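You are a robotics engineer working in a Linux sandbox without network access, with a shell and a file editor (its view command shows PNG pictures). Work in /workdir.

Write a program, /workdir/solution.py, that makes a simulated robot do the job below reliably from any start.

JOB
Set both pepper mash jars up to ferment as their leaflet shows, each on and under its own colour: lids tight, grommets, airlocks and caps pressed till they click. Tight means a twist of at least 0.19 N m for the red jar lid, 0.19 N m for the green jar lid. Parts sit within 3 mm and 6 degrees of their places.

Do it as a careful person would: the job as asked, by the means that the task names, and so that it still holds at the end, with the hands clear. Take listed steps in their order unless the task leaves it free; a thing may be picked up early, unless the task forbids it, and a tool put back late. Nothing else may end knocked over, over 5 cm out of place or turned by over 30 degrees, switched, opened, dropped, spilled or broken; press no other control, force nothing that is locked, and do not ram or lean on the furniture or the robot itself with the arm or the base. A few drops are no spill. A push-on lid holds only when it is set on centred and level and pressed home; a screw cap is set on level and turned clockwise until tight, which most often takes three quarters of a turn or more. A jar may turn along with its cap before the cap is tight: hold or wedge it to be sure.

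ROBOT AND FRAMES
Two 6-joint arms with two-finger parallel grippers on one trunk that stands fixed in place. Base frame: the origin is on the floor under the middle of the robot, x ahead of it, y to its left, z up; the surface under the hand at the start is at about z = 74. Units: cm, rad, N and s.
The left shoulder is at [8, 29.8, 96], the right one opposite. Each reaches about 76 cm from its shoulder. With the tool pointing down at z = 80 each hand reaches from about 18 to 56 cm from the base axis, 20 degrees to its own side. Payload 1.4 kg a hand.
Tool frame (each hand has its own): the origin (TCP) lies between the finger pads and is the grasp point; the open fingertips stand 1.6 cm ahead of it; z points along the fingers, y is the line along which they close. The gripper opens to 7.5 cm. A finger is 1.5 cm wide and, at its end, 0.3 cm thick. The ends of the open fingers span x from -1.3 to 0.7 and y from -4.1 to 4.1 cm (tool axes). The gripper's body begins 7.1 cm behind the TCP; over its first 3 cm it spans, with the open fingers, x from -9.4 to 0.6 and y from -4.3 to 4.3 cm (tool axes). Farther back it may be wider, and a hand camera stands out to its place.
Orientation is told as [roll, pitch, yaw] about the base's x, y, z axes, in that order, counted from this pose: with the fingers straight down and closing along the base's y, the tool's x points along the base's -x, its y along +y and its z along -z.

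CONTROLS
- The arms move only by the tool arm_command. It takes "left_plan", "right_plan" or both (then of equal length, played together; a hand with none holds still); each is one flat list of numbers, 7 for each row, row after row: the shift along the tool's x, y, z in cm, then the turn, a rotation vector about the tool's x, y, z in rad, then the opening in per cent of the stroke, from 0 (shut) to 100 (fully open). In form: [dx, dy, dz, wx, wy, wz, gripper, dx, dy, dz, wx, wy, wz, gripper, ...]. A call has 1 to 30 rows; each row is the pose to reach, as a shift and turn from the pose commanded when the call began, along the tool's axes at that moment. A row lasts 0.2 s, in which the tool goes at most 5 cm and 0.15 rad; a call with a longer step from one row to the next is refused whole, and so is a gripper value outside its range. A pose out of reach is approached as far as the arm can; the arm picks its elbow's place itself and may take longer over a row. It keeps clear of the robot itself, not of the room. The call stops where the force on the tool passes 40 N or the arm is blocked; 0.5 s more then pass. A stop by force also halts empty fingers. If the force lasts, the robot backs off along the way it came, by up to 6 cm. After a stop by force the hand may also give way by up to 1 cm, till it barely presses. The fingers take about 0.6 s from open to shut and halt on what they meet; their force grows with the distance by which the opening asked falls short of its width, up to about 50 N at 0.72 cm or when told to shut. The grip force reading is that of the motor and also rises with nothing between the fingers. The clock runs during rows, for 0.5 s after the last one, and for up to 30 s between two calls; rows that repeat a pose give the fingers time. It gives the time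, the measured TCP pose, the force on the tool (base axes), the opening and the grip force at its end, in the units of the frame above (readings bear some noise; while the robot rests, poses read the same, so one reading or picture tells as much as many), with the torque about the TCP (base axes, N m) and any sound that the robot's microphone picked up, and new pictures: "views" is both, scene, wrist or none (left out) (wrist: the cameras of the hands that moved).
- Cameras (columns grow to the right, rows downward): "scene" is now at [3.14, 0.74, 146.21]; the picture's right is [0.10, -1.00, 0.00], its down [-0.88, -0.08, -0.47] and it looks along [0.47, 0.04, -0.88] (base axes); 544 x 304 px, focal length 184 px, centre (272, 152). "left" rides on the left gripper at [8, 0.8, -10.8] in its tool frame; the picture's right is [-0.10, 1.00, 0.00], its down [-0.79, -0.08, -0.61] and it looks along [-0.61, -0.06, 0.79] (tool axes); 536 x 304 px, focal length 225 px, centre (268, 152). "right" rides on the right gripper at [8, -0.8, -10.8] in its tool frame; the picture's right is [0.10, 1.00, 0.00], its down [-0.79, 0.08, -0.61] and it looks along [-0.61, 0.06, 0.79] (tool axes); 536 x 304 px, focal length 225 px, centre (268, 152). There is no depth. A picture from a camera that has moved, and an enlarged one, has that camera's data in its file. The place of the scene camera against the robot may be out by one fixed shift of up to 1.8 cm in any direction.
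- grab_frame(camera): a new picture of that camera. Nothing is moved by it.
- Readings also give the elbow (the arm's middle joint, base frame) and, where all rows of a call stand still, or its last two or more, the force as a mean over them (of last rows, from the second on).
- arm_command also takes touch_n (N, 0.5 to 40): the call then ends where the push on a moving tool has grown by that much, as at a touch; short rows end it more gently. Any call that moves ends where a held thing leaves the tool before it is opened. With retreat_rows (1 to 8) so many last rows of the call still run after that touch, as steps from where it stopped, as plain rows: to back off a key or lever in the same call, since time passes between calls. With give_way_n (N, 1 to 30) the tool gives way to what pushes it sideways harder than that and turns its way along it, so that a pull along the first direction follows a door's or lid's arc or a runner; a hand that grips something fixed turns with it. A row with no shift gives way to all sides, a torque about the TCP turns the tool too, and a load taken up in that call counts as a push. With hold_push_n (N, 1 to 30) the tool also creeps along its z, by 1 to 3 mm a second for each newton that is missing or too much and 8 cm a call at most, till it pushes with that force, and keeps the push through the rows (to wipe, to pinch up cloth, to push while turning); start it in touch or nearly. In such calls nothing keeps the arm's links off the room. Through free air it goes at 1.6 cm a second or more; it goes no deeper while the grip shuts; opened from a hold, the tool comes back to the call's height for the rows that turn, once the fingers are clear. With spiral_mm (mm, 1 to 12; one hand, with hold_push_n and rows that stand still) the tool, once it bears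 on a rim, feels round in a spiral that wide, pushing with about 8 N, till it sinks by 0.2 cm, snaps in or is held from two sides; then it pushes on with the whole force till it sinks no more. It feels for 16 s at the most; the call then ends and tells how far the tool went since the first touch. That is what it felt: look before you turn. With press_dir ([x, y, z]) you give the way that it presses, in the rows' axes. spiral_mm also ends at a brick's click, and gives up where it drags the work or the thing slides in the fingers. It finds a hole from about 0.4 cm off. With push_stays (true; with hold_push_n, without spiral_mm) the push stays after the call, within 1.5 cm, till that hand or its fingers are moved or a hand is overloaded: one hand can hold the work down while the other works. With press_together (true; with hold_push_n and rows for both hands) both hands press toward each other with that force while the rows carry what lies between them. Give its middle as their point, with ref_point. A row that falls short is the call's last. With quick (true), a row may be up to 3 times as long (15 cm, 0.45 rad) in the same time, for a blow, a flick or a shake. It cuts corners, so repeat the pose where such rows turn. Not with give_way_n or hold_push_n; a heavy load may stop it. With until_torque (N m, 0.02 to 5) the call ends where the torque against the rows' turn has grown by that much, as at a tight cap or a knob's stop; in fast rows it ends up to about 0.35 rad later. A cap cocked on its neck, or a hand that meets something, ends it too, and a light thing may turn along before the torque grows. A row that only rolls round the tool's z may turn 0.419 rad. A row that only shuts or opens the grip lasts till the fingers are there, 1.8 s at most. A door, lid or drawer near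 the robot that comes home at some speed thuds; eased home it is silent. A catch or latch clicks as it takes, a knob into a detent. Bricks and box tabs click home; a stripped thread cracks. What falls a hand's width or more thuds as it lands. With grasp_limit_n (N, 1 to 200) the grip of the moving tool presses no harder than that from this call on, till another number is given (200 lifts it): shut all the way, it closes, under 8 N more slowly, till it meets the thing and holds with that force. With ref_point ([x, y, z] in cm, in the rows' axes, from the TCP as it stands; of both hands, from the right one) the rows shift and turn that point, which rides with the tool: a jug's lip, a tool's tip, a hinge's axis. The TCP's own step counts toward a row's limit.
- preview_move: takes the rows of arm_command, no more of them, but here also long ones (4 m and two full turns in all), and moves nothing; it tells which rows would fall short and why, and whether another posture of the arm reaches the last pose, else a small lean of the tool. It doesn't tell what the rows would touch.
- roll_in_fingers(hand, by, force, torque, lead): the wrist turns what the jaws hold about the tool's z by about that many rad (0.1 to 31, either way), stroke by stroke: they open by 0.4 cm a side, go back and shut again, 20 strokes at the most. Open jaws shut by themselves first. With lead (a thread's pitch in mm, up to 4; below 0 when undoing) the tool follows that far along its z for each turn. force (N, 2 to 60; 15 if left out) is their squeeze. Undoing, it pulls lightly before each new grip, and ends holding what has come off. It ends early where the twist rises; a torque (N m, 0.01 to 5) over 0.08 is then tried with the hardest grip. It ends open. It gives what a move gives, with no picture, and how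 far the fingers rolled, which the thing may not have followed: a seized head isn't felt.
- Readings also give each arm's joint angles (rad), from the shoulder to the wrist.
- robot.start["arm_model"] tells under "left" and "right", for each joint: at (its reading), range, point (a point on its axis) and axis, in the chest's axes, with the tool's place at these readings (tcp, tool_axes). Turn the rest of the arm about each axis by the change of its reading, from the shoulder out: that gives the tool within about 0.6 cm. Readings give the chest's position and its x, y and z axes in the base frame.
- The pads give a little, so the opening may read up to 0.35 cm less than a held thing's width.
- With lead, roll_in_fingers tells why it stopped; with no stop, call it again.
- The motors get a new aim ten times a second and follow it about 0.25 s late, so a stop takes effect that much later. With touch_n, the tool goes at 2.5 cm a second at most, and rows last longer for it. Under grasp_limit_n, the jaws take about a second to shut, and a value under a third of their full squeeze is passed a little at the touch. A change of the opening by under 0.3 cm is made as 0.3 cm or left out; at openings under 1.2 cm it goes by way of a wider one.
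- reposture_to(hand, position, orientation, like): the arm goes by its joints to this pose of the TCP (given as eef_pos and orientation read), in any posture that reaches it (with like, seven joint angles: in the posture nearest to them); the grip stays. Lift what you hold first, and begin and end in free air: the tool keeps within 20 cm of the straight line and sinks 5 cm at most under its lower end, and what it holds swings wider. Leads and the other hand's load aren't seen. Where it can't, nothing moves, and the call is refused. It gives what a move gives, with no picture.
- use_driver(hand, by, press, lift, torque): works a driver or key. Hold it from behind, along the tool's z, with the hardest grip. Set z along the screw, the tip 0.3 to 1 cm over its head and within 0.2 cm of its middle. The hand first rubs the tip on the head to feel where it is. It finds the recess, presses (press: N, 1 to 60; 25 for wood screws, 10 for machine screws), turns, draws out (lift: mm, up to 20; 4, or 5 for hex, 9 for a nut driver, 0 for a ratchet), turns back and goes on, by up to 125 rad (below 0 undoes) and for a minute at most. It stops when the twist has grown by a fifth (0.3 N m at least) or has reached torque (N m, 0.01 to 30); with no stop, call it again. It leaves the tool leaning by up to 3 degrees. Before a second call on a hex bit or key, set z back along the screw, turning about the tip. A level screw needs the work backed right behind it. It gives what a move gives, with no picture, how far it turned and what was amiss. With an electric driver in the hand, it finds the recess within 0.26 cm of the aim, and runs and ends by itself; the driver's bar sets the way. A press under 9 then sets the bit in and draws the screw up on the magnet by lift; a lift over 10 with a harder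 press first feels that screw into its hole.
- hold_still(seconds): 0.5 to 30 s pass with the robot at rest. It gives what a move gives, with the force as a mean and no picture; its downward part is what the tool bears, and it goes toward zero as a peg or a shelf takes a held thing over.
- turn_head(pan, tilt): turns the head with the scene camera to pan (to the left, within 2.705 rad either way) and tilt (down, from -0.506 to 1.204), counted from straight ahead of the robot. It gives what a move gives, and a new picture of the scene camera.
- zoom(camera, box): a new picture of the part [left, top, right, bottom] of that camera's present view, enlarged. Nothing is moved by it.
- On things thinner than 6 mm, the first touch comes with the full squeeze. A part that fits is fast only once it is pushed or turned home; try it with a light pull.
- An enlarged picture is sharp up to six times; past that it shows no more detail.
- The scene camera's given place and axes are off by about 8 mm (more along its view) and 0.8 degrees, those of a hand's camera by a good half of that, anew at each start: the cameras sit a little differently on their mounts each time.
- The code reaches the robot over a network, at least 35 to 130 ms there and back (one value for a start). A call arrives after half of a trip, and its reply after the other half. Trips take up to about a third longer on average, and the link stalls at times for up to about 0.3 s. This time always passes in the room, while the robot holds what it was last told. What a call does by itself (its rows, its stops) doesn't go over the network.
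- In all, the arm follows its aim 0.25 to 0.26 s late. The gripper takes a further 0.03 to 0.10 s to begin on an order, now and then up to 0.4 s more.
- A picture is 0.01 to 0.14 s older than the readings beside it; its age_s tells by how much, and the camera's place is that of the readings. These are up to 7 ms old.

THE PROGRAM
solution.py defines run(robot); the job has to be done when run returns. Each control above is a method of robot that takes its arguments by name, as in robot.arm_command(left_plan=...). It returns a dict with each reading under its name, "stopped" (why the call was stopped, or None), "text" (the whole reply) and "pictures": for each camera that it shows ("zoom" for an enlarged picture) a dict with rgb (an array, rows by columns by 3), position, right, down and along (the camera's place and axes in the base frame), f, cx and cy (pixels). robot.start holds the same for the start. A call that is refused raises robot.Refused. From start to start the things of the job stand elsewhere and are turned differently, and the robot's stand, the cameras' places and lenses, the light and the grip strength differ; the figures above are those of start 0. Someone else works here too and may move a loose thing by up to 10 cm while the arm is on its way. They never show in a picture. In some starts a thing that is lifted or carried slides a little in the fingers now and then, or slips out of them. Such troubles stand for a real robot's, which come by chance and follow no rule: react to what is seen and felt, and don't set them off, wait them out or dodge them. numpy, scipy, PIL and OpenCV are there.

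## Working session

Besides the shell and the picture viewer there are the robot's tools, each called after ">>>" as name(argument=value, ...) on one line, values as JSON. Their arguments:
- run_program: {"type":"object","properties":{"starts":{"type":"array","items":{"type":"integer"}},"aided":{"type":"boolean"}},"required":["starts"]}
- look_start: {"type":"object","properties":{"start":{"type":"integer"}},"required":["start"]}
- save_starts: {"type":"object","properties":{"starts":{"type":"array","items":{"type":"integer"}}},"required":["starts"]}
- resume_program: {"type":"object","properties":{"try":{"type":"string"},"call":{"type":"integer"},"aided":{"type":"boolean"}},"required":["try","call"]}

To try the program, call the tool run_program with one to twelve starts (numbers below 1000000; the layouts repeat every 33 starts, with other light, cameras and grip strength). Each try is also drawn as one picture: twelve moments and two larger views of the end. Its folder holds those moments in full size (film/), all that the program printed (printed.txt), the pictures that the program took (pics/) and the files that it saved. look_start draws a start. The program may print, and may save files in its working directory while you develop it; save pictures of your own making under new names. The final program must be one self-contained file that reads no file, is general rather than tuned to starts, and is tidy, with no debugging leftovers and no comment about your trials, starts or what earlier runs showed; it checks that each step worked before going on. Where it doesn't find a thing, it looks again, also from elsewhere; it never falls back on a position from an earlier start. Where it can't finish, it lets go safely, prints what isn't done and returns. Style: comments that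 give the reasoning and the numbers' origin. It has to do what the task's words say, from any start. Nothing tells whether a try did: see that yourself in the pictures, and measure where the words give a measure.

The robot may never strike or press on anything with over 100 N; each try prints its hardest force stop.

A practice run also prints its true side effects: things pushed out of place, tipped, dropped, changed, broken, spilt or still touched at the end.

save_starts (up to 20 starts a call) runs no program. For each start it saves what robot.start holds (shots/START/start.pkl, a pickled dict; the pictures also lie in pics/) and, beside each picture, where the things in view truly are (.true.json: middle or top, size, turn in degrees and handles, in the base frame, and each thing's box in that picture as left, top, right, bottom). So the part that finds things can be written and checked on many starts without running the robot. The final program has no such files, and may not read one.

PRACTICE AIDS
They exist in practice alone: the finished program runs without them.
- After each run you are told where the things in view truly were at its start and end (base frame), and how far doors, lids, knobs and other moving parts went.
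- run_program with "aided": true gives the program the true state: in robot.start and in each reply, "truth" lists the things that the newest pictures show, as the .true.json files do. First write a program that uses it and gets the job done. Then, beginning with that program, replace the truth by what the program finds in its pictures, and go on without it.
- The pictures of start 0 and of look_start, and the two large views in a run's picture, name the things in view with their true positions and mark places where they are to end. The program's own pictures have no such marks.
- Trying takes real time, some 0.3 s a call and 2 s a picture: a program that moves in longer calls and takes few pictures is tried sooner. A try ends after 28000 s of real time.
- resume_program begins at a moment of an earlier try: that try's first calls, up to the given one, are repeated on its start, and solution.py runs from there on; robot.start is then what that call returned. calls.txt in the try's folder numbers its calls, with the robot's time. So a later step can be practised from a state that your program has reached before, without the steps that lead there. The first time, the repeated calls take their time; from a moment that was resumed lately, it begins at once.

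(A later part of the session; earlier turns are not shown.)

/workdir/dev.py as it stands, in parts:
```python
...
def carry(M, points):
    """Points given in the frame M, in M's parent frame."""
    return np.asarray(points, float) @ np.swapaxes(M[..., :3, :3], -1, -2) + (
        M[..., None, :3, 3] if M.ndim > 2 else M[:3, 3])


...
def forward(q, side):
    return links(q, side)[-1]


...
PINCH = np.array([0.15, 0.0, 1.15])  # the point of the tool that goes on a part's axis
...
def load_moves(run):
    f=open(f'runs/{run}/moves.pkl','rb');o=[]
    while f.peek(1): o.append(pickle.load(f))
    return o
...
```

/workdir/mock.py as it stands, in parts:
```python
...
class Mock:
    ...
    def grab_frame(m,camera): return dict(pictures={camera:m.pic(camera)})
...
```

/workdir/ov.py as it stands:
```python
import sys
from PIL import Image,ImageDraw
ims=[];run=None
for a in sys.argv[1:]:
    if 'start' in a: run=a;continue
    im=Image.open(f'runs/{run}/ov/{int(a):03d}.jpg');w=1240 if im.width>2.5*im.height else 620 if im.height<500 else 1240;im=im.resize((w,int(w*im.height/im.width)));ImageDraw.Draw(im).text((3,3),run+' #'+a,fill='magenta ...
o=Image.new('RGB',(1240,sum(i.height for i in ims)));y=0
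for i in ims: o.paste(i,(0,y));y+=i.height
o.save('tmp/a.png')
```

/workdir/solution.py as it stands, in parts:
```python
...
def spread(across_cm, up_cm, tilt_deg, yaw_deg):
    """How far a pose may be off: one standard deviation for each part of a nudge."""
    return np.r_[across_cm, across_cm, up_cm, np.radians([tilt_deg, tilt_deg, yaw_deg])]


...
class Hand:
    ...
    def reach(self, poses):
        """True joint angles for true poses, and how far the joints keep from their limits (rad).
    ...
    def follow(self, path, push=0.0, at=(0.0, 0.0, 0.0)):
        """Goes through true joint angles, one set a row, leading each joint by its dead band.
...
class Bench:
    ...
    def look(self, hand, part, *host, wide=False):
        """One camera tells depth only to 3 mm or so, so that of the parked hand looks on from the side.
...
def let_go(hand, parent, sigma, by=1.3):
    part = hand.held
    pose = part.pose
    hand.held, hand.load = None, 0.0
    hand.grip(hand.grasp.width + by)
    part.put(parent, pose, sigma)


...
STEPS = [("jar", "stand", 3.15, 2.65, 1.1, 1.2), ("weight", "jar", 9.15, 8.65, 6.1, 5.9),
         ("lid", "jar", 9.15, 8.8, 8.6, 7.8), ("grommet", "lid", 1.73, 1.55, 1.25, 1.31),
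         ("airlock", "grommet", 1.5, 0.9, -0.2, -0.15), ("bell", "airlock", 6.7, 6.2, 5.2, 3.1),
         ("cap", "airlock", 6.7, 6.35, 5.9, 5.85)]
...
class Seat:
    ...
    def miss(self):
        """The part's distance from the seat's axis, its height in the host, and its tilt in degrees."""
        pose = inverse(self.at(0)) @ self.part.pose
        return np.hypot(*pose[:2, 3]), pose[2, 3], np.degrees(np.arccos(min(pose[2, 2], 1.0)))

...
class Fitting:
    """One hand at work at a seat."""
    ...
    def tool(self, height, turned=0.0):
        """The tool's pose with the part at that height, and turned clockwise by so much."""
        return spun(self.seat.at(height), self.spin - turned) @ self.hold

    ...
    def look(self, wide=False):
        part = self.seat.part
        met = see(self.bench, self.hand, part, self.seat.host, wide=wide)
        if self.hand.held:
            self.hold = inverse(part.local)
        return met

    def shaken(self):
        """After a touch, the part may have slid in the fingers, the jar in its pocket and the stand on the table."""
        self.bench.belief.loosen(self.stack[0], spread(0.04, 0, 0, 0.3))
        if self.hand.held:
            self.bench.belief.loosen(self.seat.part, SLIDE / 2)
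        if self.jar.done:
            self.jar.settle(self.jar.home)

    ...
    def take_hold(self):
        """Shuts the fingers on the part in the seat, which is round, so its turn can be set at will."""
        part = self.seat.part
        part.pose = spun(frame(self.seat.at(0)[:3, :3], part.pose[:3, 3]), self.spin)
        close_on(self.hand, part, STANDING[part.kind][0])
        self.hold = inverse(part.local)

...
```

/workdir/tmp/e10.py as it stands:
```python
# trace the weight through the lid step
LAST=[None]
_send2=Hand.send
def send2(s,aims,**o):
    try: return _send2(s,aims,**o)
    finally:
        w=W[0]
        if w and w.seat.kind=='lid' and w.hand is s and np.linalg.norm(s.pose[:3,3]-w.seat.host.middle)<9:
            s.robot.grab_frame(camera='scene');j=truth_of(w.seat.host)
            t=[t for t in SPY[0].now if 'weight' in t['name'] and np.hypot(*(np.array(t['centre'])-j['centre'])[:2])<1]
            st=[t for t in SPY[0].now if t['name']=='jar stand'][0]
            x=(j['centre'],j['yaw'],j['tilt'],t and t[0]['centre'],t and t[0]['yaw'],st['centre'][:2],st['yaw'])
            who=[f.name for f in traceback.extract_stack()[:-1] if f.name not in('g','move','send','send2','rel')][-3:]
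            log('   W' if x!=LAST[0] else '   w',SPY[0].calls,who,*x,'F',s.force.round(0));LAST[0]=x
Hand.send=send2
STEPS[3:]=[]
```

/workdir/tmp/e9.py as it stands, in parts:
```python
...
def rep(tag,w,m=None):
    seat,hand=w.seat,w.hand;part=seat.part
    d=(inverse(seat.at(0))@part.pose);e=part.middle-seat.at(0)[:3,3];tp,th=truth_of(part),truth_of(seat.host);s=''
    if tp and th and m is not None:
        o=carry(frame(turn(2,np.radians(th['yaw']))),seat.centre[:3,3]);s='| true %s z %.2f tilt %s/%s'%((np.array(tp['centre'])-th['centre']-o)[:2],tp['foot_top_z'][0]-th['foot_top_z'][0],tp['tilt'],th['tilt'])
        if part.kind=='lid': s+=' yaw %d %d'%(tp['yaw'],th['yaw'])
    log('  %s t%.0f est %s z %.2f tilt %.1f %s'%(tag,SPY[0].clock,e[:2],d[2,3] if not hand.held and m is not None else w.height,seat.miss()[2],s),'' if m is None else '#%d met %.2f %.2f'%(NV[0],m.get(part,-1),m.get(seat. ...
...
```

```bash
cd /workdir && cp -r src old/src_ctx11 && cat > tmp/e12.py <<'EOF'
# lid let go before its thread catches
STEPS[2]=("lid","jar",9.15,8.97,8.8,7.8)
def screw(self):
    hand,seat,hold=self.hand,self.seat,self.hold
    hand.robot.grab_frame(camera=hand.name);rep('held',self,{})
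    let_go(hand, seat.host, spread(0.1,0.3,2,1), by=2)
    self.shaken();self.look()
    self.hold=hold
    hand.follow(hand.reach(self.tool(np.linspace(self.height,seat.miss()[1],3)))[0])
    self.take_hold()
    hand.robot.grab_frame(camera=hand.name);rep('regripped',self,{})
    seat.fast=True
    hand.follow(np.tile(hand.angles, (4, 1)), push=np.array([1.5, 3, 4.5, 6]), at=self.bottom)
    turned=0
    for _ in range(4):
        hand.follow(hand.reach(self.tool(self.height, turned + .14 * np.array([0.5, 1.0])))[0], push=8, at=self.bottom);turned+=.14
    seat.home=8.3
Fitting.screw=screw
EOF
cat ex.sh mk.sh; sh mk.sh; cat tmp/e9.py tmp/e10.py tmp/e12.py > tmp/e_.py; sh ex.sh tmp/e_.py; tail -5 solution.py
```

```text
cat dev.py $1 | grep -v "^from mont" > solution.py
cat src/*.py tmp/devtools.py > dev.py
    turned=0
    for _ in range(4):
        hand.follow(hand.reach(self.tool(self.height, turned + .14 * np.array([0.5, 1.0])))[0], push=8, at=self.bottom);turned+=.14
    seat.home=8.3
Fitting.screw=screw
```

>>> run_program(starts=[20,22,23,68], aided=true)

```text
start 20: the program ran to its end; ended at 475 s after 480 calls; force stops 0; side effects: none; picture: runs/034_start20/film.png
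truly, at the start (base frame, cm): jar stand middle [58.2, 7.8, 75.6], turned -99.0 degrees; red mash jar middle [48.6, 29.7, 78.6], turned -45.0 degrees; glass weight middle [43.2, -3.2, 75.1], turned 146.0 degrees; white airlock bell middle [35.0, 31.7, 75.5], turned 161.0 degrees; green mash jar middle [74.0, -25.4, 78.6], turned 177.0 degrees; glass weight middle [49.9, -16.6, 75.1], turned 102.0 degrees; white airlock bell middle [65.6, -26.6, 75.5], turned -106.0 degrees; red jar lid middle [42.0, 5.6, 74.9], turned -71.0 degrees; red grommet middle [45.2, 12.7, 74.8], turned 143.0 degrees; red airlock middle [54.7, 40.1, 75.7], turned -78.0 degrees; red airlock cap middle [37.8, 13.4, 74.8], turned -21.0 degrees; green jar lid middle [50.4, -25.2, 74.9], turned -9.0 degrees; green grommet middle [38.1, -10.3, 74.8], turned 9.0 degrees; green airlock middle [56.7, -14.3, 75.7], turned -116.0 degrees; green airlock cap middle [36.5, -17.8, 74.8], turned -64.0 degrees; airlock rack middle [59.0, 33.5, 75.2], turned -90.0 degrees
truly, at the end (base frame, cm): jar stand middle [57.3, 8.2, 75.6], turned -108.0 degrees; red mash jar middle [59.7, 13.5, 79.8], turned -111.0 degrees; glass weight middle [59.6, 13.6, 82.1], turned 120.0 degrees; white airlock bell middle [35.0, 31.7, 75.5], turned 161.0 degrees; green mash jar middle [56.0, 2.4, 79.8], turned -108.0 degrees; glass weight middle [56.0, 2.5, 82.1], turned 107.0 degrees; white airlock bell middle [65.6, -26.6, 75.5], turned -106.0 degrees; red jar lid middle [59.7, 13.5, 84.5], turned -43.0 degrees; red grommet middle [45.2, 12.7, 74.8], turned 143.0 degrees; red airlock middle [54.7, 40.1, 75.7], turned -78.0 degrees; red airlock cap middle [37.8, 13.4, 74.8], turned -21.0 degrees; green jar lid middle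 [56.0, 2.4, 84.5], turned 37.0 degrees; green grommet middle [38.1, -10.3, 74.8], turned 9.0 degrees; green airlock middle [56.7, -14.3, 75.7], turned -116.0 degrees; green airlock cap middle [36.5, -17.8, 74.8], turned -64.0 degrees
red jar: the red jar is not where it should be

start 22: the program ran to its end; ended at 358 s after 409 calls; force stops 0; side effects: none; picture: runs/034_start22/film.png
truly, at the start (base frame, cm): jar stand middle [58.5, 6.6, 75.6], turned -102.0 degrees; red mash jar middle [67.9, 35.8, 78.6], turned -72.0 degrees; glass weight middle [46.8, 28.5, 75.1], turned -14.0 degrees; white airlock bell middle [43.1, 14.4, 75.5], turned 167.0 degrees; green mash jar middle [36.8, -5.0, 78.6], turned -172.0 degrees; glass weight middle [54.6, -11.5, 75.1], turned -51.0 degrees; white airlock bell middle [52.4, -20.3, 75.5], turned 119.0 degrees; red jar lid middle [35.4, 10.5, 74.9], turned -141.0 degrees; red grommet middle [45.5, 8.1, 74.8], turned -129.0 degrees; red airlock middle [39.9, 20.5, 75.7], turned -162.0 degrees; red airlock cap middle [37.8, 31.8, 74.8], turned -71.0 degrees; green jar lid middle [42.9, -13.4, 74.9], turned -86.0 degrees; green grommet middle [36.5, 2.6, 74.8], turned 23.0 degrees; green airlock middle [45.8, -1.4, 75.7], turned -75.0 degrees; green airlock cap middle [43.3, -23.6, 74.8], turned -117.0 degrees; airlock rack middle [59.0, 33.5, 75.2], turned -90.0 degrees
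truly, at the end (base frame, cm): jar stand middle [58.5, 6.6, 75.6], turned -102.0 degrees; red mash jar middle [60.2, 12.2, 79.8], turned -103.0 degrees; glass weight middle [60.2, 12.2, 82.1], turned -21.0 degrees; white airlock bell middle [43.1, 14.4, 75.5], turned 167.0 degrees; green mash jar middle [57.8, 0.9, 79.8], turned -103.0 degrees; glass weight middle [57.9, 0.9, 82.1], turned -52.0 degrees; white airlock bell middle [52.4, -20.3, 75.5], turned 119.0 degrees; red jar lid middle [60.2, 12.2, 84.5], turned -112.0 degrees; red grommet middle [45.5, 8.1, 74.8], turned -129.0 degrees; red airlock middle [39.9, 20.5, 75.7], turned -162.0 degrees; red airlock cap middle [37.8, 31.8, 74.8], turned -71.0 degrees; green jar lid middle [57.8, 0.9, 84.5], turned -76.0 degrees; green grommet middle [36.5, 2.6, 74.8], turned 23.0 degrees; green airlock middle [45.8, -1.4, 75.7], turned -75.0 degrees; green airlock cap middle [43.3, -23.6, 74.8], turned -117.0 degrees

start 23: the program ran to its end; ended at 339 s after 361 calls; force stops 0; side effects: none; picture: runs/034_start23/film.png
truly, at the start (base frame, cm): jar stand middle [57.2, 3.0, 75.6], turned -96.0 degrees; red mash jar middle [62.4, 23.0, 78.6], turned -89.0 degrees; glass weight middle [52.2, 38.2, 75.1], turned -96.0 degrees; white airlock bell middle [35.4, 30.6, 75.5], turned -94.0 degrees; green mash jar middle [67.0, -23.0, 78.6], turned -108.0 degrees; glass weight middle [43.9, 1.3, 75.1], turned 75.0 degrees; white airlock bell middle [44.7, -24.5, 75.5], turned 64.0 degrees; red jar lid middle [47.6, 27.7, 74.9], turned 130.0 degrees; red grommet middle [37.6, 25.8, 74.8], turned -90.0 degrees; red airlock middle [74.1, 33.1, 75.8], turned -73.0 degrees; red airlock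 cap middle [39.6, 36.4, 74.8], turned -97.0 degrees; green jar lid middle [36.6, -10.5, 74.9], turned -128.0 degrees; green grommet middle [44.2, 9.1, 74.8], turned -47.0 degrees; green airlock middle [36.0, -1.2, 75.7], turned 171.0 degrees; green airlock cap middle [38.5, -22.9, 74.8], turned -173.0 degrees; airlock rack middle [68.9, 34.6, 75.2], turned -99.0 degrees
truly, at the end (base frame, cm): jar stand middle [57.2, 3.0, 75.6], turned -96.0 degrees; red mash jar middle [58.4, 8.8, 79.8], turned -97.0 degrees; glass weight middle [57.2, -2.8, 82.1], turned 171.0 degrees; white airlock bell middle [35.4, 30.6, 75.5], turned -94.0 degrees; green mash jar middle [57.1, -2.9, 79.8], turned -99.0 degrees; glass weight middle [58.3, 8.7, 82.1], turned 85.0 degrees; white airlock bell middle [44.7, -24.5, 75.5], turned 64.0 degrees; red jar lid middle [58.4, 8.8, 84.5], turned 104.0 degrees; red grommet middle [37.6, 25.8, 74.8], turned -90.0 degrees; red airlock middle [74.1, 33.1, 75.8], turned -73.0 degrees; red airlock cap middle [39.6, 36.4, 74.8], turned -97.0 degrees; green jar lid middle [57.1, -2.9, 84.5], turned -88.0 degrees; green grommet middle [44.2, 9.1, 74.8], turned -47.0 degrees; green airlock middle [36.0, -1.2, 75.7], turned 171.0 degrees; green airlock cap middle [38.5, -22.9, 74.8], turned -173.0 degrees

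start 68: the program ran to its end; ended at 361 s after 393 calls; force stops 0; side effects: none; picture: runs/034_start68/film.png
truly, at the start (base frame, cm): jar stand middle [55.4, 15.0, 75.6], turned -90.0 degrees; red mash jar middle [43.7, 36.2, 78.6], turned -2.0 degrees; glass weight middle [63.3, 31.1, 75.1], turned -174.0 degrees; white airlock bell middle [52.5, 34.9, 75.5], turned -86.0 degrees; green mash jar middle [56.1, -4.7, 78.6], turned -34.0 degrees; glass weight middle [45.4, -13.5, 75.1], turned 52.0 degrees; white airlock bell middle [64.4, 7.0, 75.5], turned 130.0 degrees; red jar lid middle [43.6, 13.8, 74.9], turned 19.0 degrees; red grommet middle [46.1, 22.7, 74.8], turned 81.0 degrees; red airlock middle [46.5, 52.1, 75.7], turned 151.0 degrees; red airlock cap middle [35.8, 36.5, 74.8], turned 140.0 degrees; green jar lid middle [43.7, 5.2, 74.9], turned 101.0 degrees; green grommet middle [37.1, 18.0, 74.8], turned -173.0 degrees; green airlock middle [61.6, -17.9, 75.7], turned -60.0 degrees; green airlock cap middle [35.7, 12.3, 74.8], turned 111.0 degrees; airlock rack middle [59.0, 43.5, 75.2], turned -90.0 degrees
truly, at the end (base frame, cm): jar stand middle [55.4, 15.0, 75.6], turned -90.0 degrees; red mash jar middle [55.9, 20.8, 79.8], turned 0.0 degrees; glass weight middle [55.7, 20.8, 82.1], turned 179.0 degrees; white airlock bell middle [52.5, 34.9, 75.5], turned -86.0 degrees; green mash jar middle [55.9, 9.2, 79.8], turned 0.0 degrees; glass weight middle [55.8, 9.3, 82.1], turned 82.0 degrees; white airlock bell middle [40.1, -9.4, 75.5], turned 93.0 degrees; red jar lid middle [55.9, 20.8, 84.5], turned 71.0 degrees; red grommet middle [46.1, 22.7, 74.8], turned 81.0 degrees; red airlock middle [46.5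, 52.1, 75.7], turned 151.0 degrees; red airlock cap middle [35.8, 36.5, 74.8], turned 140.0 degrees; green jar lid middle [55.9, 9.2, 84.5], turned 99.0 degrees; green grommet middle [37.1, 18.0, 74.8], turned -173.0 degrees; green airlock middle [61.6, -17.9, 75.7], turned -60.0 degrees; green airlock cap middle [35.7, 12.3, 74.8], turned 111.0 degrees
```

```bash
cd /workdir; for s in 20 22 23 68; do echo "--- $s"; sed -n '/== red lid/,$p' runs/034_start$s/log.txt | grep -vE "^   w |pick" | cut -c1-170; done | head -190
```

```text
--- 20
== red lid t344 call 340
  at seat left lean 39 gap 5.46 stroke 108 r 56
   W 360 ['bring', 'travel', 'follow'] [59.7, 13.5, 79.8] -110.0 0 [59.6, 13.5, 82.1] 121.0 [57.3, 8.2] -108.0 F [11. -6.  1.]
  look t373 est [-0.08 -0.28] z 11.00 tilt 0.5 | true [-0.1 -0.3] z 10.90 tilt 0/0 yaw -11 -110 #90 met 0.96 0.55
  look t376 est [-0.07  0.15] z 9.22 tilt 0.8 | true [-0.1  0.2] z 9.20 tilt 1/0 yaw -11 -110 #91 met 0.95 0.58
  look t381 est [ 0.06 -0.05] z 9.46 tilt 0.8 | true [0.1 0. ] z 9.40 tilt 1/0 yaw -11 -110 #92 met 0.89 0.55
  sunk(aim 0, 2) True t383 est [-0.1   0.03] z 8.89 tilt 0.5  
  held t383 est [-0.1   0.03] z 8.89 tilt 0.5 | true [-0.1  0. ] z 8.90 tilt 0/0 yaw -11 -110 #92 met -1.00 -1.00
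  look t385 est [-0.04 -0.04] z 8.44 tilt 0.2 | true [0. 0.] z 8.40 tilt 0/0 yaw -11 -110 #93 met 0.92 0.56
   W 386 ['close_on', 'close_on', 'grip'] [59.7, 13.5, 79.8] -110.0 0 [59.5, 13.5, 82.1] 121.0 [57.3, 8.2] -108.0 F [-6.  4. -0.]
  regripped t391 est [-0.11  0.05] z 8.44 tilt 0.0 | true [0. 0.] z 8.40 tilt 0/0 yaw -11 -110 #93 met -1.00 -1.00
   W 395 ['fit_part', 'screw', 'follow'] [59.7, 13.5, 79.8] -110.0 0 [59.6, 13.6, 82.1] 121.0 [57.3, 8.2] -108.0 F [ 6. -4.  8.]
   W 399 ['fit_part', 'screw', 'follow'] [59.7, 13.5, 79.8] -110.0 0 [59.6, 13.5, 82.2] 121.0 [57.3, 8.2] -108.0 F [ 3. -3.  9.]
   W 401 ['fit_part', 'release', 'follow'] [59.7, 13.5, 79.8] -110.0 0 [59.6, 13.5, 82.2] 120.0 [57.3, 8.2] -108.0 F [-7.  3. -0.]
   W 403 ['release', 'let_go', 'grip'] [59.7, 13.5, 79.8] -111.0 0 [59.6, 13.6, 82.1] 120.0 [57.3, 8.2] -108.0 F [-0. -1.  1.]
  look t402 est [0.02 0.03] z 8.35 tilt 0.0 | true [0. 0.] z 8.40 tilt 0/0 yaw -43 -111 #94 met 0.90 0.57
== green lid t402 call 407
  at seat right lean 45 gap 5.47 stroke 90 r 60
   W 429 ['bring', 'travel', 'follow'] [56.0, 2.4, 79.8] -108.0 0 [56.0, 2.5, 82.1] 107.0 [57.3, 8.2] -108.0 F [-15.  -6.  -2.]
  look t441 est [-0.17  0.05] z 10.15 tilt 1.0 | true [-0.1  0.1] z 10.10 tilt 1/0 yaw 68 -108 #99 met 0.93 0.69
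  look t444 est [-0.17 -0.06] z 9.33 tilt 0.1 | true [-0.2  0. ] z 9.30 tilt 0/0 yaw 68 -108 #100 met 0.91 0.66
  look t447 est [0.1  0.07] z 9.59 tilt 0.8 | true [0.1 0.1] z 9.60 tilt 1/0 yaw 68 -108 #101 met 0.94 0.74
  sunk(aim 0, 2) True t449 est [-0.1  -0.03] z 8.77 tilt 0.0  
  held t449 est [-0.1  -0.03] z 8.77 tilt 0.0 | true [-0.1  0. ] z 8.80 tilt 0/0 yaw 68 -108 #101 met -1.00 -1.00
  look t451 est [-0.04 -0.03] z 8.38 tilt 0.3 | true [0. 0.] z 8.40 tilt 0/0 yaw 68 -108 #102 met 0.92 0.71
   W 453 ['close_on', 'close_on', 'grip'] [56.0, 2.4, 79.8] -108.0 0 [56.0, 2.5, 82.2] 107.0 [57.3, 8.2] -108.0 F [0. 0. 0.]
   W 455 ['close_on', 'close_on', 'grip'] [56.0, 2.4, 79.8] -108.0 0 [56.0, 2.5, 82.1] 107.0 [57.3, 8.2] -108.0 F [-1. -1.  1.]
  regripped t457 est [-0.03 -0.03] z 8.38 tilt 0.0 | true [0. 0.] z 8.40 tilt 0/0 yaw 68 -108 #102 met -1.00 -1.00
  look t467 est [0.04 0.02] z 8.35 tilt 0.0 | true [0. 0.] z 8.40 tilt 0/0 yaw 37 -108 #103 met 0.92 0.48
survey #107 t474 missing []
END t474
--- 22
== red lid t251 call 266
  at seat left lean 40 gap 5.37 stroke 84 r 59
  look t279 est [ 0.09 -0.48] z 11.38 tilt 1.0 | true [ 0.1 -0.5] z 11.30 tilt 1/0 yaw -81 -102 #72 met 0.94 0.35
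   W 291 ['bring', 'glide', 'follow'] [60.3, 12.2, 79.8] -102.0 0 [60.2, 12.3, 82.1] -21.0 [58.4, 6.6] -102.0 F [-7.  4. -1.]
  look t282 est [-0.06 -0.07] z 9.73 tilt 0.1 | true [-0.1 -0.1] z 9.60 tilt 1/0 yaw -81 -102 #73 met 0.97 0.31
  look t287 est [ 0.12 -0.09] z 9.74 tilt 0.4 | true [ 0.1 -0.1] z 9.60 tilt 1/0 yaw -81 -102 #74 met 0.95 0.33
   W 305 ['bring', 'sink', 'jog'] [60.2, 12.2, 79.8] -102.0 0 [60.0, 12.3, 82.2] -20.0 [58.4, 6.6] -102.0 F [-5.  4. -3.]
   W 307 ['bring', 'sink', 'jog'] [60.2, 12.2, 79.8] -102.0 0 [60.1, 12.3, 82.1] -20.0 [58.4, 6.6] -102.0 F [-3.  1. -1.]
  sunk(aim 0, 4) True t290 est [-0.06  0.03] z 8.76 tilt 0.8  
  held t290 est [-0.06  0.03] z 8.76 tilt 0.8 | true [0. 0.] z 8.70 tilt 1/0 yaw -80 -102 #74 met -1.00 -1.00
  look t291 est [-0.06  0.03] z 8.45 tilt 0.3 | true [0. 0.] z 8.40 tilt 0/0 yaw -81 -102 #75 met 0.93 0.57
   W 316 ['close_on', 'close_on', 'grip'] [60.2, 12.2, 79.8] -102.0 0 [60.1, 12.2, 82.2] -20.0 [58.4, 6.6] -102.0 F [-0. -0. -0.]
  regripped t296 est [-0.05  0.02] z 8.45 tilt 0.0 | true [0. 0.] z 8.40 tilt 0/0 yaw -80 -102 #75 met -1.00 -1.00
   W 321 ['fit_part', 'screw', 'follow'] [60.2, 12.2, 79.8] -102.0 0 [60.1, 12.2, 82.1] -20.0 [58.4, 6.6] -102.0 F [-1. -0.  5.]
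   W 323 ['fit_part', 'screw', 'follow'] [60.2, 12.2, 79.8] -102.0 0 [60.1, 12.2, 82.1] -21.0 [58.4, 6.6] -102.0 F [ 8. -4.  9.]
   W 325 ['fit_part', 'screw', 'follow'] [60.2, 12.2, 79.8] -103.0 0 [60.1, 12.2, 82.1] -21.0 [58.4, 6.6] -102.0 F [ 6. -3.  9.]
   W 327 ['fit_part', 'screw', 'follow'] [60.2, 12.2, 79.8] -103.0 0 [60.1, 12.2, 82.2] -21.0 [58.4, 6.6] -102.0 F [ 4. -2.  8.]
   W 329 ['fit_part', 'screw', 'follow'] [60.3, 12.2, 79.8] -103.0 0 [60.1, 12.2, 82.2] -21.0 [58.5, 6.6] -102.0 F [ 2. -1.  9.]
   W 333 ['release', 'let_go', 'grip'] [60.2, 12.2, 79.8] -103.0 0 [60.2, 12.2, 82.1] -21.0 [58.5, 6.6] -102.0 F [ 0. -1.  0.]
  look t305 est [-0.03  0.  ] z 8.39 tilt 0.0 | true [0. 0.] z 8.40 tilt 0/0 yaw -112 -103 #76 met 0.92 0.76
== green lid t305 call 337
  at seat left lean 39 gap 5.48 stroke 54 r 61
   W 356 ['bring', 'travel', 'follow'] [57.8, 0.9, 79.8] -101.0 0 [57.8, 0.9, 82.1] -51.0 [58.5, 6.6] -102.0 F [-8.  4. -2.]
  look t328 est [-0.19 -0.33] z 10.92 tilt 0.5 | true [-0.1 -0.4] z 10.80 tilt 0/0 yaw -44 -101 #81 met 0.96 0.35
  look t330 est [-0.02 -0.1 ] z 9.95 tilt 0.2 | true [ 0.1 -0.1] z 9.80 tilt 0/0 yaw -44 -101 #82 met 0.97 0.41
  look t333 est [ 0.07 -0.02] z 9.64 tilt 0.5 | true [ 0.1 -0.1] z 9.50 tilt 1/0 yaw -44 -101 #83 met 0.95 0.37
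  sunk(aim 0, 2) True t335 est [-0.02  0.04] z 8.85 tilt 0.3  
  held t335 est [-0.02  0.04] z 8.85 tilt 0.3 | true [0.1 0. ] z 8.70 tilt 1/0 yaw -44 -101 #83 met -1.00 -1.00
  look t336 est [-0.09  0.02] z 8.48 tilt 0.4 | true [0. 0.] z 8.40 tilt 0/0 yaw -44 -101 #84 met 0.91 0.54
  regripped t343 est [-0.09  0.07] z 8.48 tilt 0.0 | true [0. 0.] z 8.40 tilt 0/0 yaw -44 -101 #84 met -1.00 -1.00
   W 385 ['fit_part', 'screw', 'follow'] [57.8, 0.9, 79.8] -101.0 0 [57.8, 0.9, 82.1] -51.0 [58.4, 6.6] -102.0 F [ 3. -3.  6.]
   W 387 ['fit_part', 'screw', 'follow'] [57.8, 0.9, 79.8] -102.0 0 [57.8, 0.9, 82.2] -51.0 [58.5, 6.6] -102.0 F [ 1. -2.  9.]
   W 389 ['fit_part', 'screw', 'follow'] [57.8, 0.9, 79.8] -102.0 0 [57.8, 0.9, 82.2] -52.0 [58.5, 6.6] -102.0 F [ 4. -4.  8.]
   W 393 ['fit_part', 'screw', 'follow'] [57.9, 0.9, 79.8] -102.0 0 [57.9, 0.9, 82.2] -52.0 [58.5, 6.6] -102.0 F [-2.  1.  7.]
   W 395 ['fit_part', 'release', 'follow'] [57.9, 0.9, 79.8] -103.0 0 [57.9, 0.9, 82.2] -52.0 [58.5, 6.6] -102.0 F [ 4. -2.  0.]
   W 397 ['release', 'let_go', 'grip'] [57.8, 0.9, 79.8] -103.0 0 [57.9, 0.9, 82.1] -52.0 [58.5, 6.6] -102.0 F [-0.  1. -0.]
  look t352 est [-0.04  0.  ] z 8.42 tilt 0.0 | true [0. 0.] z 8.40 tilt 0/0 yaw -76 -103 #85 met 0.79 0.41
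survey #89 t357 missing []
END t357
--- 23
== red lid t225 call 212
  at seat left lean 30 gap 5.48 stroke 78 r 56
   W 233 ['bring', 'travel', 'follow'] [58.4, 8.7, 79.8] -96.0 0 [58.4, 8.7, 82.1] 85.0 [57.2, 3.0] -96.0 F [-10.   5.  -3.]
  look t248 est [-0.05 -0.06] z 10.39 tilt 0.6 | true [-0.1  0. ] z 10.40 tilt 0/0 yaw 134 -96 #61 met 0.92 0.49
  look t250 est [-0.12  0.06] z 9.40 tilt 0.6 | true [-0.1  0.1] z 9.40 tilt 0/0 yaw 135 -96 #62 met 0.97 0.48
  look t255 est [ 0.13 -0.07] z 9.55 tilt 0.9 | true [ 0.1 -0.1] z 9.50 tilt 1/0 yaw 135 -96 #63 met 0.91 0.48
   W 250 ['bring', 'sink', 'jog'] [58.3, 8.7, 79.8] -97.0 0 [58.3, 8.7, 82.1] 85.0 [57.2, 3.0] -96.0 F [ 0. -0.  1.]
   W 252 ['bring', 'sink', 'jog'] [58.3, 8.8, 79.8] -96.0 0 [58.2, 8.7, 82.2] 85.0 [57.2, 3.0] -96.0 F [-12.   7.  -4.]
  sunk(aim 0, 6) False t259 est [-0.04  0.02] z 8.44 tilt 0.3  
  held t259 est [-0.04  0.02] z 8.44 tilt 0.3 | true [ 0.  -0.1] z 8.40 tilt 0/0 yaw 135 -96 #63 met -1.00 -1.00
   W 257 ['screw', 'let_go', 'grip'] [58.3, 8.8, 79.8] -96.0 0 [58.3, 8.7, 82.1] 85.0 [57.2, 3.0] -96.0 F [-5.  3. -2.]
  look t261 est [0.04 0.03] z 8.40 tilt 0.5 | true [0. 0.] z 8.40 tilt 0/0 yaw 135 -96 #64 met 0.92 0.53
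   W 263 ['close_on', 'close_on', 'grip'] [58.3, 8.8, 79.8] -96.0 0 [58.2, 8.7, 82.2] 85.0 [57.2, 3.0] -96.0 F [-5.  4. -1.]
  regripped t267 est [0.02 0.06] z 8.40 tilt 0.0 | true [0. 0.] z 8.40 tilt 0/0 yaw 135 -96 #64 met -1.00 -1.00
   W 268 ['fit_part', 'screw', 'follow'] [58.3, 8.8, 79.8] -96.0 0 [58.2, 8.7, 82.1] 85.0 [57.2, 3.0] -96.0 F [-9.  5.  4.]
   W 270 ['fit_part', 'screw', 'follow'] [58.3, 8.8, 79.8] -96.0 0 [58.3, 8.7, 82.1] 85.0 [57.2, 3.0] -96.0 F [ 1. -4.  6.]
   W 272 ['fit_part', 'screw', 'follow'] [58.3, 8.8, 79.8] -97.0 0 [58.3, 8.7, 82.1] 85.0 [57.2, 3.0] -96.0 F [ 2. -2.  8.]
   W 274 ['fit_part', 'screw', 'follow'] [58.4, 8.8, 79.8] -97.0 0 [58.3, 8.7, 82.1] 85.0 [57.2, 3.0] -96.0 F [ 4. -1.  9.]
   W 278 ['fit_part', 'release', 'follow'] [58.4, 8.8, 79.8] -97.0 0 [58.3, 8.7, 82.2] 85.0 [57.2, 3.0] -96.0 F [-10.   4.  -1.]
   W 280 ['release', 'let_go', 'grip'] [58.4, 8.8, 79.8] -97.0 0 [58.3, 8.7, 82.1] 85.0 [57.2, 3.0] -96.0 F [-4.  2. -1.]
  look t277 est [ 0.02 -0.01] z 8.34 tilt 0.0 | true [0. 0.] z 8.40 tilt 0/0 yaw 104 -97 #65 met 0.87 0.80
== green lid t277 call 283
  at seat left lean 39 gap 5.48 stroke 66 r 60
   W 301 ['bring', 'travel', 'follow'] [57.1, -2.9, 79.8] -97.0 0 [57.1, -2.9, 82.1] 173.0 [57.2, 3.0] -96.0 F [-9.  8. -2.]
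  look t304 est [ 0.03 -0.16] z 10.60 tilt 0.7 | true [ 0.  -0.1] z 10.60 tilt 0/0 yaw -57 -97 #70 met 0.96 0.56
  look t307 est [-0.05  0.13] z 9.32 tilt 0.7 | true [0.  0.2] z 9.30 tilt 1/0 yaw -56 -97 #71 met 0.93 0.64
  look t311 est [ 0.2  -0.12] z 10.13 tilt 1.2 | true [ 0.2 -0.1] z 10.00 tilt 1/0 yaw -56 -97 #72 met 0.96 0.60
  sunk(aim 0, 4) True t315 est [-0.05  0.06] z 8.76 tilt 0.4  
  held t315 est [-0.05  0.06] z 8.76 tilt 0.4 | true [-0.1  0.1] z 8.70 tilt 0/0 yaw -56 -97 #72 met -1.00 -1.00
  look t316 est [-0.03 -0.04] z 8.42 tilt 0.4 | true [0. 0.] z 8.40 tilt 0/0 yaw -56 -97 #73 met 0.92 0.70
   W 331 ['close_on', 'close_on', 'grip'] [57.1, -2.9, 79.8] -97.0 0 [57.1, -2.9, 82.2] 173.0 [57.2, 3.0] -96.0 F [-3.  2.  1.]
  regripped t322 est [-0.04  0.04] z 8.42 tilt 0.0 | true [0. 0.] z 8.40 tilt 0/0 yaw -56 -97 #73 met -1.00 -1.00
   W 336 ['fit_part', 'screw', 'follow'] [57.1, -2.9, 79.8] -97.0 0 [57.1, -2.9, 82.1] 173.0 [57.2, 3.0] -96.0 F [ 6. -5.  7.]
   W 338 ['fit_part', 'screw', 'follow'] [57.1, -2.9, 79.8] -97.0 0 [57.1, -2.9, 82.2] 173.0 [57.2, 3.0] -96.0 F [ 2. -2.  8.]
   W 340 ['fit_part', 'screw', 'follow'] [57.1, -2.9, 79.8] -97.0 0 [57.1, -2.9, 82.1] 173.0 [57.2, 3.0] -96.0 F [ 4. -4.  8.]
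   W 342 ['fit_part', 'screw', 'follow'] [57.1, -2.9, 79.8] -99.0 0 [57.2, -2.8, 82.1] 171.0 [57.2, 3.0] -96.0 F [-3.  1.  6.]
   W 344 ['fit_part', 'release', 'follow'] [57.1, -2.9, 79.8] -99.0 0 [57.2, -2.8, 82.2] 171.0 [57.2, 3.0] -96.0 F [-7.  4. -0.]
   W 346 ['release', 'let_go', 'grip'] [57.1, -2.9, 79.8] -99.0 0 [57.2, -2.8, 82.1] 171.0 [57.2, 3.0] -96.0 F [-4.  4. -1.]
  look t332 est [ 0.01 -0.01] z 8.39 tilt 0.0 | true [0. 0.] z 8.40 tilt 0/0 yaw -88 -99 #74 met 0.92 0.54
survey #78 t338 missing []
END t338
--- 68
== red lid t257 call 260
  at seat left lean 25 gap 5.49 stroke 108 r 51
   W 279 ['bring', 'travel', 'follow'] [55.9, 20.8, 79.8] 0.0 0 [55.9, 20.8, 82.1] 180.0 [55.4, 15.0] -90.0 F [ 2. -1. -1.]
  look t280 est [-0.04 -0.01] z 10.47 tilt 0.3 | true [0. 0.] z 10.40 tilt 0/0 yaw 102 0 #71 met 0.95 0.66
  look t282 est [-0.17  0.08] z 9.39 tilt 0.7 | true [-0.1  0.1] z 9.40 tilt 0/0 yaw 102 0 #72 met 0.91 0.58
  look t284 est [ 0.03 -0.06] z 9.31 tilt 0.3 | true [ 0.1 -0.1] z 9.30 tilt 0/0 yaw 102 0 #73 met 0.90 0.64
   W 294 ['bring', 'sink', 'jog'] [55.9, 20.8, 79.8] 0.0 0 [55.7, 20.8, 82.1] 180.0 [55.4, 15.0] -90.0 F [-2.  0. -1.]
  sunk(aim 0, 4) True t288 est [-0.11 -0.02] z 8.68 tilt 1.2  
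  held t288 est [-0.11 -0.02] z 8.68 tilt 1.2 | true [0. 0.] z 8.60 tilt 1/0 yaw 102 0 #73 met -1.00 -1.00
  look t289 est [-0.03 -0.02] z 8.43 tilt 0.3 | true [0. 0.] z 8.40 tilt 0/0 yaw 102 0 #74 met 0.95 0.65
  regripped t295 est [-0.07  0.02] z 8.43 tilt 0.0 | true [0. 0.] z 8.40 tilt 0/0 yaw 102 0 #74 met -1.00 -1.00
   W 316 ['fit_part', 'screw', 'follow'] [55.9, 20.8, 79.8] 0.0 0 [55.7, 20.8, 82.2] 180.0 [55.4, 15.0] -90.0 F [ 4. -2.  9.]
   W 318 ['fit_part', 'release', 'follow'] [55.9, 20.8, 79.8] 0.0 0 [55.7, 20.8, 82.2] 179.0 [55.4, 15.0] -90.0 F [-10.   3.  -0.]
   W 320 ['release', 'let_go', 'grip'] [55.9, 20.8, 79.8] 0.0 0 [55.7, 20.8, 82.1] 179.0 [55.4, 15.0] -90.0 F [-1. -0. -0.]
  look t305 est [-0.   -0.02] z 8.37 tilt 0.0 | true [0. 0.] z 8.40 tilt 0/0 yaw 71 0 #75 met 0.95 0.84
== green lid t305 call 323
  at seat left lean 25 gap 5.49 stroke 78 r 54
   W 343 ['bring', 'travel', 'follow'] [55.9, 9.2, 79.8] 1.0 0 [55.8, 9.3, 82.1] 83.0 [55.4, 15.0] -90.0 F [-13.   5.  -2.]
  look t329 est [-0.07 -0.44] z 10.49 tilt 0.1 | true [-0.1 -0.4] z 10.50 tilt 0/0 yaw 130 1 #80 met 0.92 0.56
  look t332 est [-0.09 -0.02] z 9.55 tilt 0.3 | true [-0.1  0. ] z 9.50 tilt 0/0 yaw 131 1 #81 met 0.92 0.62
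  look t334 est [ 0.13 -0.06] z 9.68 tilt 0.6 | true [0.1 0. ] z 9.60 tilt 1/0 yaw 131 1 #82 met 0.90 0.57
  sunk(aim 0, 2) True t336 est [-0.12  0.06] z 8.85 tilt 0.3  
  held t336 est [-0.12  0.06] z 8.85 tilt 0.3 | true [-0.1  0.1] z 8.80 tilt 0/0 yaw 131 1 #82 met -1.00 -1.00
  look t338 est [-0.   -0.02] z 8.42 tilt 0.3 | true [0. 0.] z 8.40 tilt 0/0 yaw 131 1 #83 met 0.92 0.70
  regripped t343 est [-0.01 -0.02] z 8.42 tilt 0.0 | true [0. 0.] z 8.40 tilt 0/0 yaw 131 1 #83 met -1.00 -1.00
   W 374 ['fit_part', 'screw', 'follow'] [55.9, 9.2, 79.8] 1.0 0 [55.8, 9.3, 82.1] 82.0 [55.4, 15.0] -90.0 F [ 4. -3.  9.]
   W 380 ['fit_part', 'release', 'follow'] [55.9, 9.2, 79.8] 0.0 0 [55.8, 9.3, 82.1] 82.0 [55.4, 15.0] -90.0 F [ 7. -4.  2.]
  look t354 est [-0.   -0.04] z 8.39 tilt 0.0 | true [0. 0.] z 8.40 tilt 0/0 yaw 99 0 #84 met 0.88 0.58
survey #88 t360 missing []
END t360
```

```bash
cd /workdir && cat > tmp/w3.py <<'EOF'
from dev import *
import sys
for s in sys.argv[1:]:
    M=load_moves(s);prev=None
    for m in M:
        if m['held']=='lid' and 'sink' in m['who'] or m['held']=='lid' and m['who'][0]=='sink':
            pass
    out=[]
    for i,m in enumerate(M):
        if m['held']=='lid' and 'jog' in m['who']:
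            a,b=(carry(forward(q,m['side']),PINCH) for q in (m['r0'],m['read']));rest=carry(forward(m['aims'][-1],m['side']),PINCH)
            if b[2]>83: print(s,'t%.0f'%m['t'],'#',m['n'],'want',(rest-a).round(2),'got',(b-a).round(2),'dq',(1000*(m['read']-m['r0'])).round(0))
EOF
./py tmp/w3.py 034_start68 034_start22 034_start23 | awk '1' | cut -c1-200
```

```text
034_start68 t284 # 72 want [ 0.33 -0.14  0.35] got [ 0.24 -0.11 -0.04] dq [ -1.  -8.  19. -27.  -5.   0.]
034_start68 t286 # 73 want [-0.11  0.03 -0.5 ] got [-0.18  0.1  -0.35] dq [ -1.  14. -14.  17.  -0.  -0.]
034_start68 t288 # 73 want [-0.03  0.01 -0.15] got [ 0.08 -0.   -0.26] dq [ -0.  13. -14.   7.   0.  -0.]
034_start68 t334 # 81 want [ 0.22 -0.07  0.19] got [ 0.21 -0.09  0.14] dq [  1. -12.  21. -25.   2.   0.]
034_start68 t336 # 82 want [-0.16  0.07 -0.88] got [-0.29  0.   -0.83] dq [ 2.  9. 14. -7. -0. -0.]
034_start22 t284 # 73 want [ 0.15 -0.    0.  ] got [-0.01  0.02 -0.39] dq [  0.  -6.  28. -27.   2.  -2.]
034_start22 t284 # 73 want [ 0.09 -0.04  0.03] got [ 0.23 -0.17  0.32] dq [ 1. -1. -7. -4.  0.  0.]
034_start22 t286 # 73 want [-0.12  0.05 -0.04] got [-0.22  0.06 -0.07] dq [ 1.  3. -7. 16. -0. -0.]
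034_start22 t287 # 73 want [ 0.09 -0.04  0.03] got [ 0.14 -0.06  0.18] dq [ 0.  0. -6. -1. -0. -0.]
034_start22 t288 # 74 want [-0.16  0.07 -0.88] got [-0.23  0.13 -1.07] dq [ 0. 21. -4.  6.  2.  0.]
034_start22 t290 # 74 want [ 0.03 -0.01  0.16] got [ 0.06 -0.    0.12] dq [-1. -1. -3.  1. -2. -0.]
034_start22 t332 # 82 want [ 0.1   0.03 -0.21] got [-0.01  0.09 -0.42] dq [ -0.  -8.  33. -29.   3.  -1.]
034_start22 t333 # 82 want [ 0.09 -0.06  0.04] got [ 0.07 -0.06  0.05] dq [ 0.  3. -7.  2.  0.  1.]
034_start22 t335 # 83 want [-0.13  0.09 -0.82] got [-0.13 -0.   -0.77] dq [ 1. 15. -2.  0.  0.  0.]
034_start23 t253 # 62 want [ 0.27 -0.13  0.36] got [ 0.08 -0.07  0.05] dq [ -0. -26.  52. -45.  -2.  -0.]
034_start23 t254 # 62 want [ 0.22 -0.1   0.49] got [ 0.11 -0.03  0.34] dq [ -0.   0. -13.   8.   0.   0.]
034_start23 t255 # 62 want [ 0.09 -0.04  0.03] got [ 0.03 -0.02 -0.3 ] dq [  1.   1.  10. -12.   2.   0.]
034_start23 t257 # 63 want [-0.13  0.06 -0.75] got [-0.08  0.1  -1.  ] dq [-1. 21. -5.  1.  0. -0.]
034_start23 t258 # 63 want [ 0.04 -0.02  0.24] got [-0.1  -0.   -0.14] dq [ 1.  1.  2.  1.  0. -0.]
034_start23 t259 # 63 want [ 0.07 -0.03  0.38] got [ 0.02 -0.    0.02] dq [-0.  0. -0. -1.  0.  0.]
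034_start23 t309 # 71 want [ 0.18 -0.18  0.44] got [ 0.03 -0.07  0.72] dq [ -0. -30.  38. -29.  -3.   0.]
034_start23 t310 # 71 want [ 0.15 -0.11 -0.29] got [ 0.06  0.04 -0.19] dq [-1.  3.  2. -4. -0.  0.]
034_start23 t311 # 71 want [ 0.14 -0.11  0.09] got [ 0.15 -0.11  0.19] dq [-0.  1. -7. -2.  0. -0.]
034_start23 t314 # 72 want [-0.12  0.09 -0.91] got [-0.12  0.15 -1.04] dq [-1. 17.  2. -1. -0. -0.]
034_start23 t315 # 72 want [-0.04  0.03 -0.31] got [-0.09  0.07 -0.35] dq [-0.  0. 11. -7.  0. -0.]
```

```bash
cd /workdir && sed -n '1,/== red weight/p' runs/034_start20/log.txt | cut -c1-190 | head -70
```

```text
bearings #16 table [2.21 1.62] stand err [array([ 0.16, -0.23])] [array([-1. ,  0.1,  0.6, -1.5, -2.8, -0.5]), array([-0.8,  0.9, -1.9,  1.1, -1.2, -3.2])]
== red jar t34 call 21
  pick red jar [48.78 29.35 78.57] left [ 0.99 30.    0.    0.99] #16
    NO MASH #18 [48.64 29.38 78.57] [44.6, 37.2, 78.6]
    NO MASH #19 [48.64 29.38 78.57] [44.6, 37.2, 78.6]
TROUBLE the red jar is not where it should be #19 call 35 ['bring', 'fetch', 'pick_up', 'pick_up', 'see', 'see']
survey #23 t52 missing []
== red jar t52 call 41
  pick red jar [44.68 36.99 78.57] left [ 1.23 45.    0.    0.99] #23
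    jar yaw-hand: est -18.0 true -24.0
    jar yaw-hand lifted: est -18.0 true -23.9
    picked gap 4.78 hold err [ 0.03  0.    0.04 -0.09  0.77 -0.04] t76
  at seat left lean 44 gap 4.78 stroke 0 r 56
  look t83 est [-0.45  0.12] z 4.37 tilt 2.7 | true [-0.17  0.17] z 4.20 tilt 2/0 #28 met 0.71 0.90
  look t85 est [-0.17  0.09] z 3.35 tilt 0.5 | true [0.13 0.17] z 3.20 tilt 1/0 #29 met 0.68 0.90
  look t88 est [ 0.1  -0.02] z 3.49 tilt 0.2 | true [ 0.43 -0.03] z 3.30 tilt 1/0 #30 met 0.67 0.88
  sunk(aim 0, 2) False t91 est [0.08 0.02] z 3.16 tilt 0.0  
  look t92 est [-0.14  0.15] z 3.31 tilt 0.6 | true [0.13 0.17] z 3.10 tilt 1/0 #31 met 0.66 0.92
  look t97 est [ 0.07 -0.01] z 3.47 tilt 0.5 | true [0.33 0.07] z 3.30 tilt 1/0 #32 met 0.64 0.89
  look t100 est [0.14 0.04] z 3.50 tilt 0.5 | true [0.43 0.07] z 3.30 tilt 1/0 #33 met 0.63 0.88
  sunk(aim 0, 2) False t103 est [0.07 0.14] z 3.12 tilt 0.1  
  look t105 est [-0.12  0.07] z 3.51 tilt 0.5 | true [0.13 0.07] z 3.30 tilt 1/0 #34 met 0.66 0.88
  look t108 est [ 0.15 -0.05] z 3.65 tilt 0.2 | true [ 0.43 -0.03] z 3.50 tilt 1/0 #35 met 0.67 0.88
  sunk(aim 0, 2) False t111 est [ 0.19 -0.08] z 3.23 tilt 0.2  
  look t112 est [-0.15  0.  ] z 3.61 tilt 0.3 | true [0.13 0.07] z 3.40 tilt 1/0 #36 met 0.69 0.90
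  look t117 est [ 0.17 -0.07] z 3.81 tilt 0.5 | true [ 0.43 -0.03] z 3.60 tilt 1/0 #37 met 0.68 0.91
  sunk(aim 0, 2) False t120 est [0.06 0.01] z 3.25 tilt 0.2  
  look t122 est [-0.11  0.1 ] z 3.41 tilt 0.3 | true [0.13 0.17] z 3.20 tilt 1/0 #38 met 0.63 0.83
  look t125 est [ 0.09 -0.  ] z 3.52 tilt 0.2 | true [0.33 0.07] z 3.30 tilt 1/0 #39 met 0.67 0.85
  sunk(aim 0, 2) False t128 est [-0.09  0.02] z 3.09 tilt 0.4  
  look t130 est [-0.07  0.03] z 3.02 tilt 0.8 | true [-0.03  0.07] z 2.80 tilt 0/0 #40 met 0.70 0.33
  look t137 est [0.18 0.04] z 3.68 tilt 0.6 | true [ 0.37 -0.03] z 3.50 tilt 1/0 #41 met 0.69 0.31
  look t138 est [ 0.64 -0.04] z 3.62 tilt 0.2 | true [ 0.27 -0.13] z 3.50 tilt 1/0 #42 met 0.66 0.38
  sunk(aim 3, 1) False t144 est [ 0.09 -0.08] z 3.30 tilt 0.3  
  look t145 est [ 0.22 -0.01] z 3.37 tilt 0.5 | true [-0.43  0.07] z 3.30 tilt 0/0 #43 met 0.65 0.48
  look t147 est [ 0.13 -0.06] z 3.37 tilt 0.2 | true [-0.53  0.07] z 3.20 tilt 1/0 #44 met 0.66 0.48
  look t150 est [ 0.02 -0.05] z 3.52 tilt 0.1 | true [-0.43  0.07] z 3.40 tilt 1/0 #45 met 0.66 0.59
  sunk(aim 3, 2) False t156 est [ 0.25 -0.09] z 3.27 tilt 1.1  
  look t157 est [-0.65  0.19] z 3.56 tilt 0.9 | true [-0.63  0.17] z 3.50 tilt 0/0 #46 met 0.67 0.78
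  look t161 est [ 0.03 -0.06] z 3.95 tilt 0.8 | true [ 0.17 -0.03] z 3.70 tilt 2/0 #47 met 0.76 0.84
  look t166 est [ 0.06 -0.04] z 3.98 tilt 1.1 | true [ 0.27 -0.03] z 3.70 tilt 2/0 #48 met 0.72 0.90
  sunk(aim 2, 3) True t172 est [-0.14  0.01] z 2.37 tilt 0.9  
  look t177 est [-0.13 -0.12] z 1.27 tilt 0.9 | true [ 0.07 -0.03] z 1.20 tilt 0/0 #49 met 0.56 0.78
== green jar t177 call 176
  pick green jar [ 74.45 -25.4   78.58] right [ 0.84 55.    0.    0.98] #49
    jar yaw-hand: est -0.1 true -0.2
    jar yaw-hand lifted: est 0.0 true -0.1
    picked gap 4.69 hold err [-0.04  0.06 -0.03  0.23 -0.61 -0.04] t202
  at seat right lean 55 gap 4.69 stroke 0 r 60
  look t208 est [-0.33 -0.1 ] z 4.27 tilt 0.5 | true [-0.35 -0.22] z 4.30 tilt 1/0 #54 met 0.62 0.63
  look t210 est [-0.29 -0.08] z 3.22 tilt 0.8 | true [-0.25 -0.22] z 3.20 tilt 1/0 #55 met 0.54 0.69
  look t212 est [0.08 0.05] z 3.40 tilt 0.3 | true [ 0.05 -0.12] z 3.40 tilt 1/0 #56 met 0.60 0.65
  sunk(aim 0, 6) False t220 est [0.03 0.12] z 2.35 tilt 0.2  
  look t224 est [0.   0.06] z 1.14 tilt 0.2 | true [-0.05 -0.12] z 1.20 tilt 0/0 #57 met 0.68 0.52
== red weight t224 call 220
```

```bash
cd /workdir && ./py ov.py 034_start20 24 26 28 2>&1 | tail -3
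```

```text
(no output)
```

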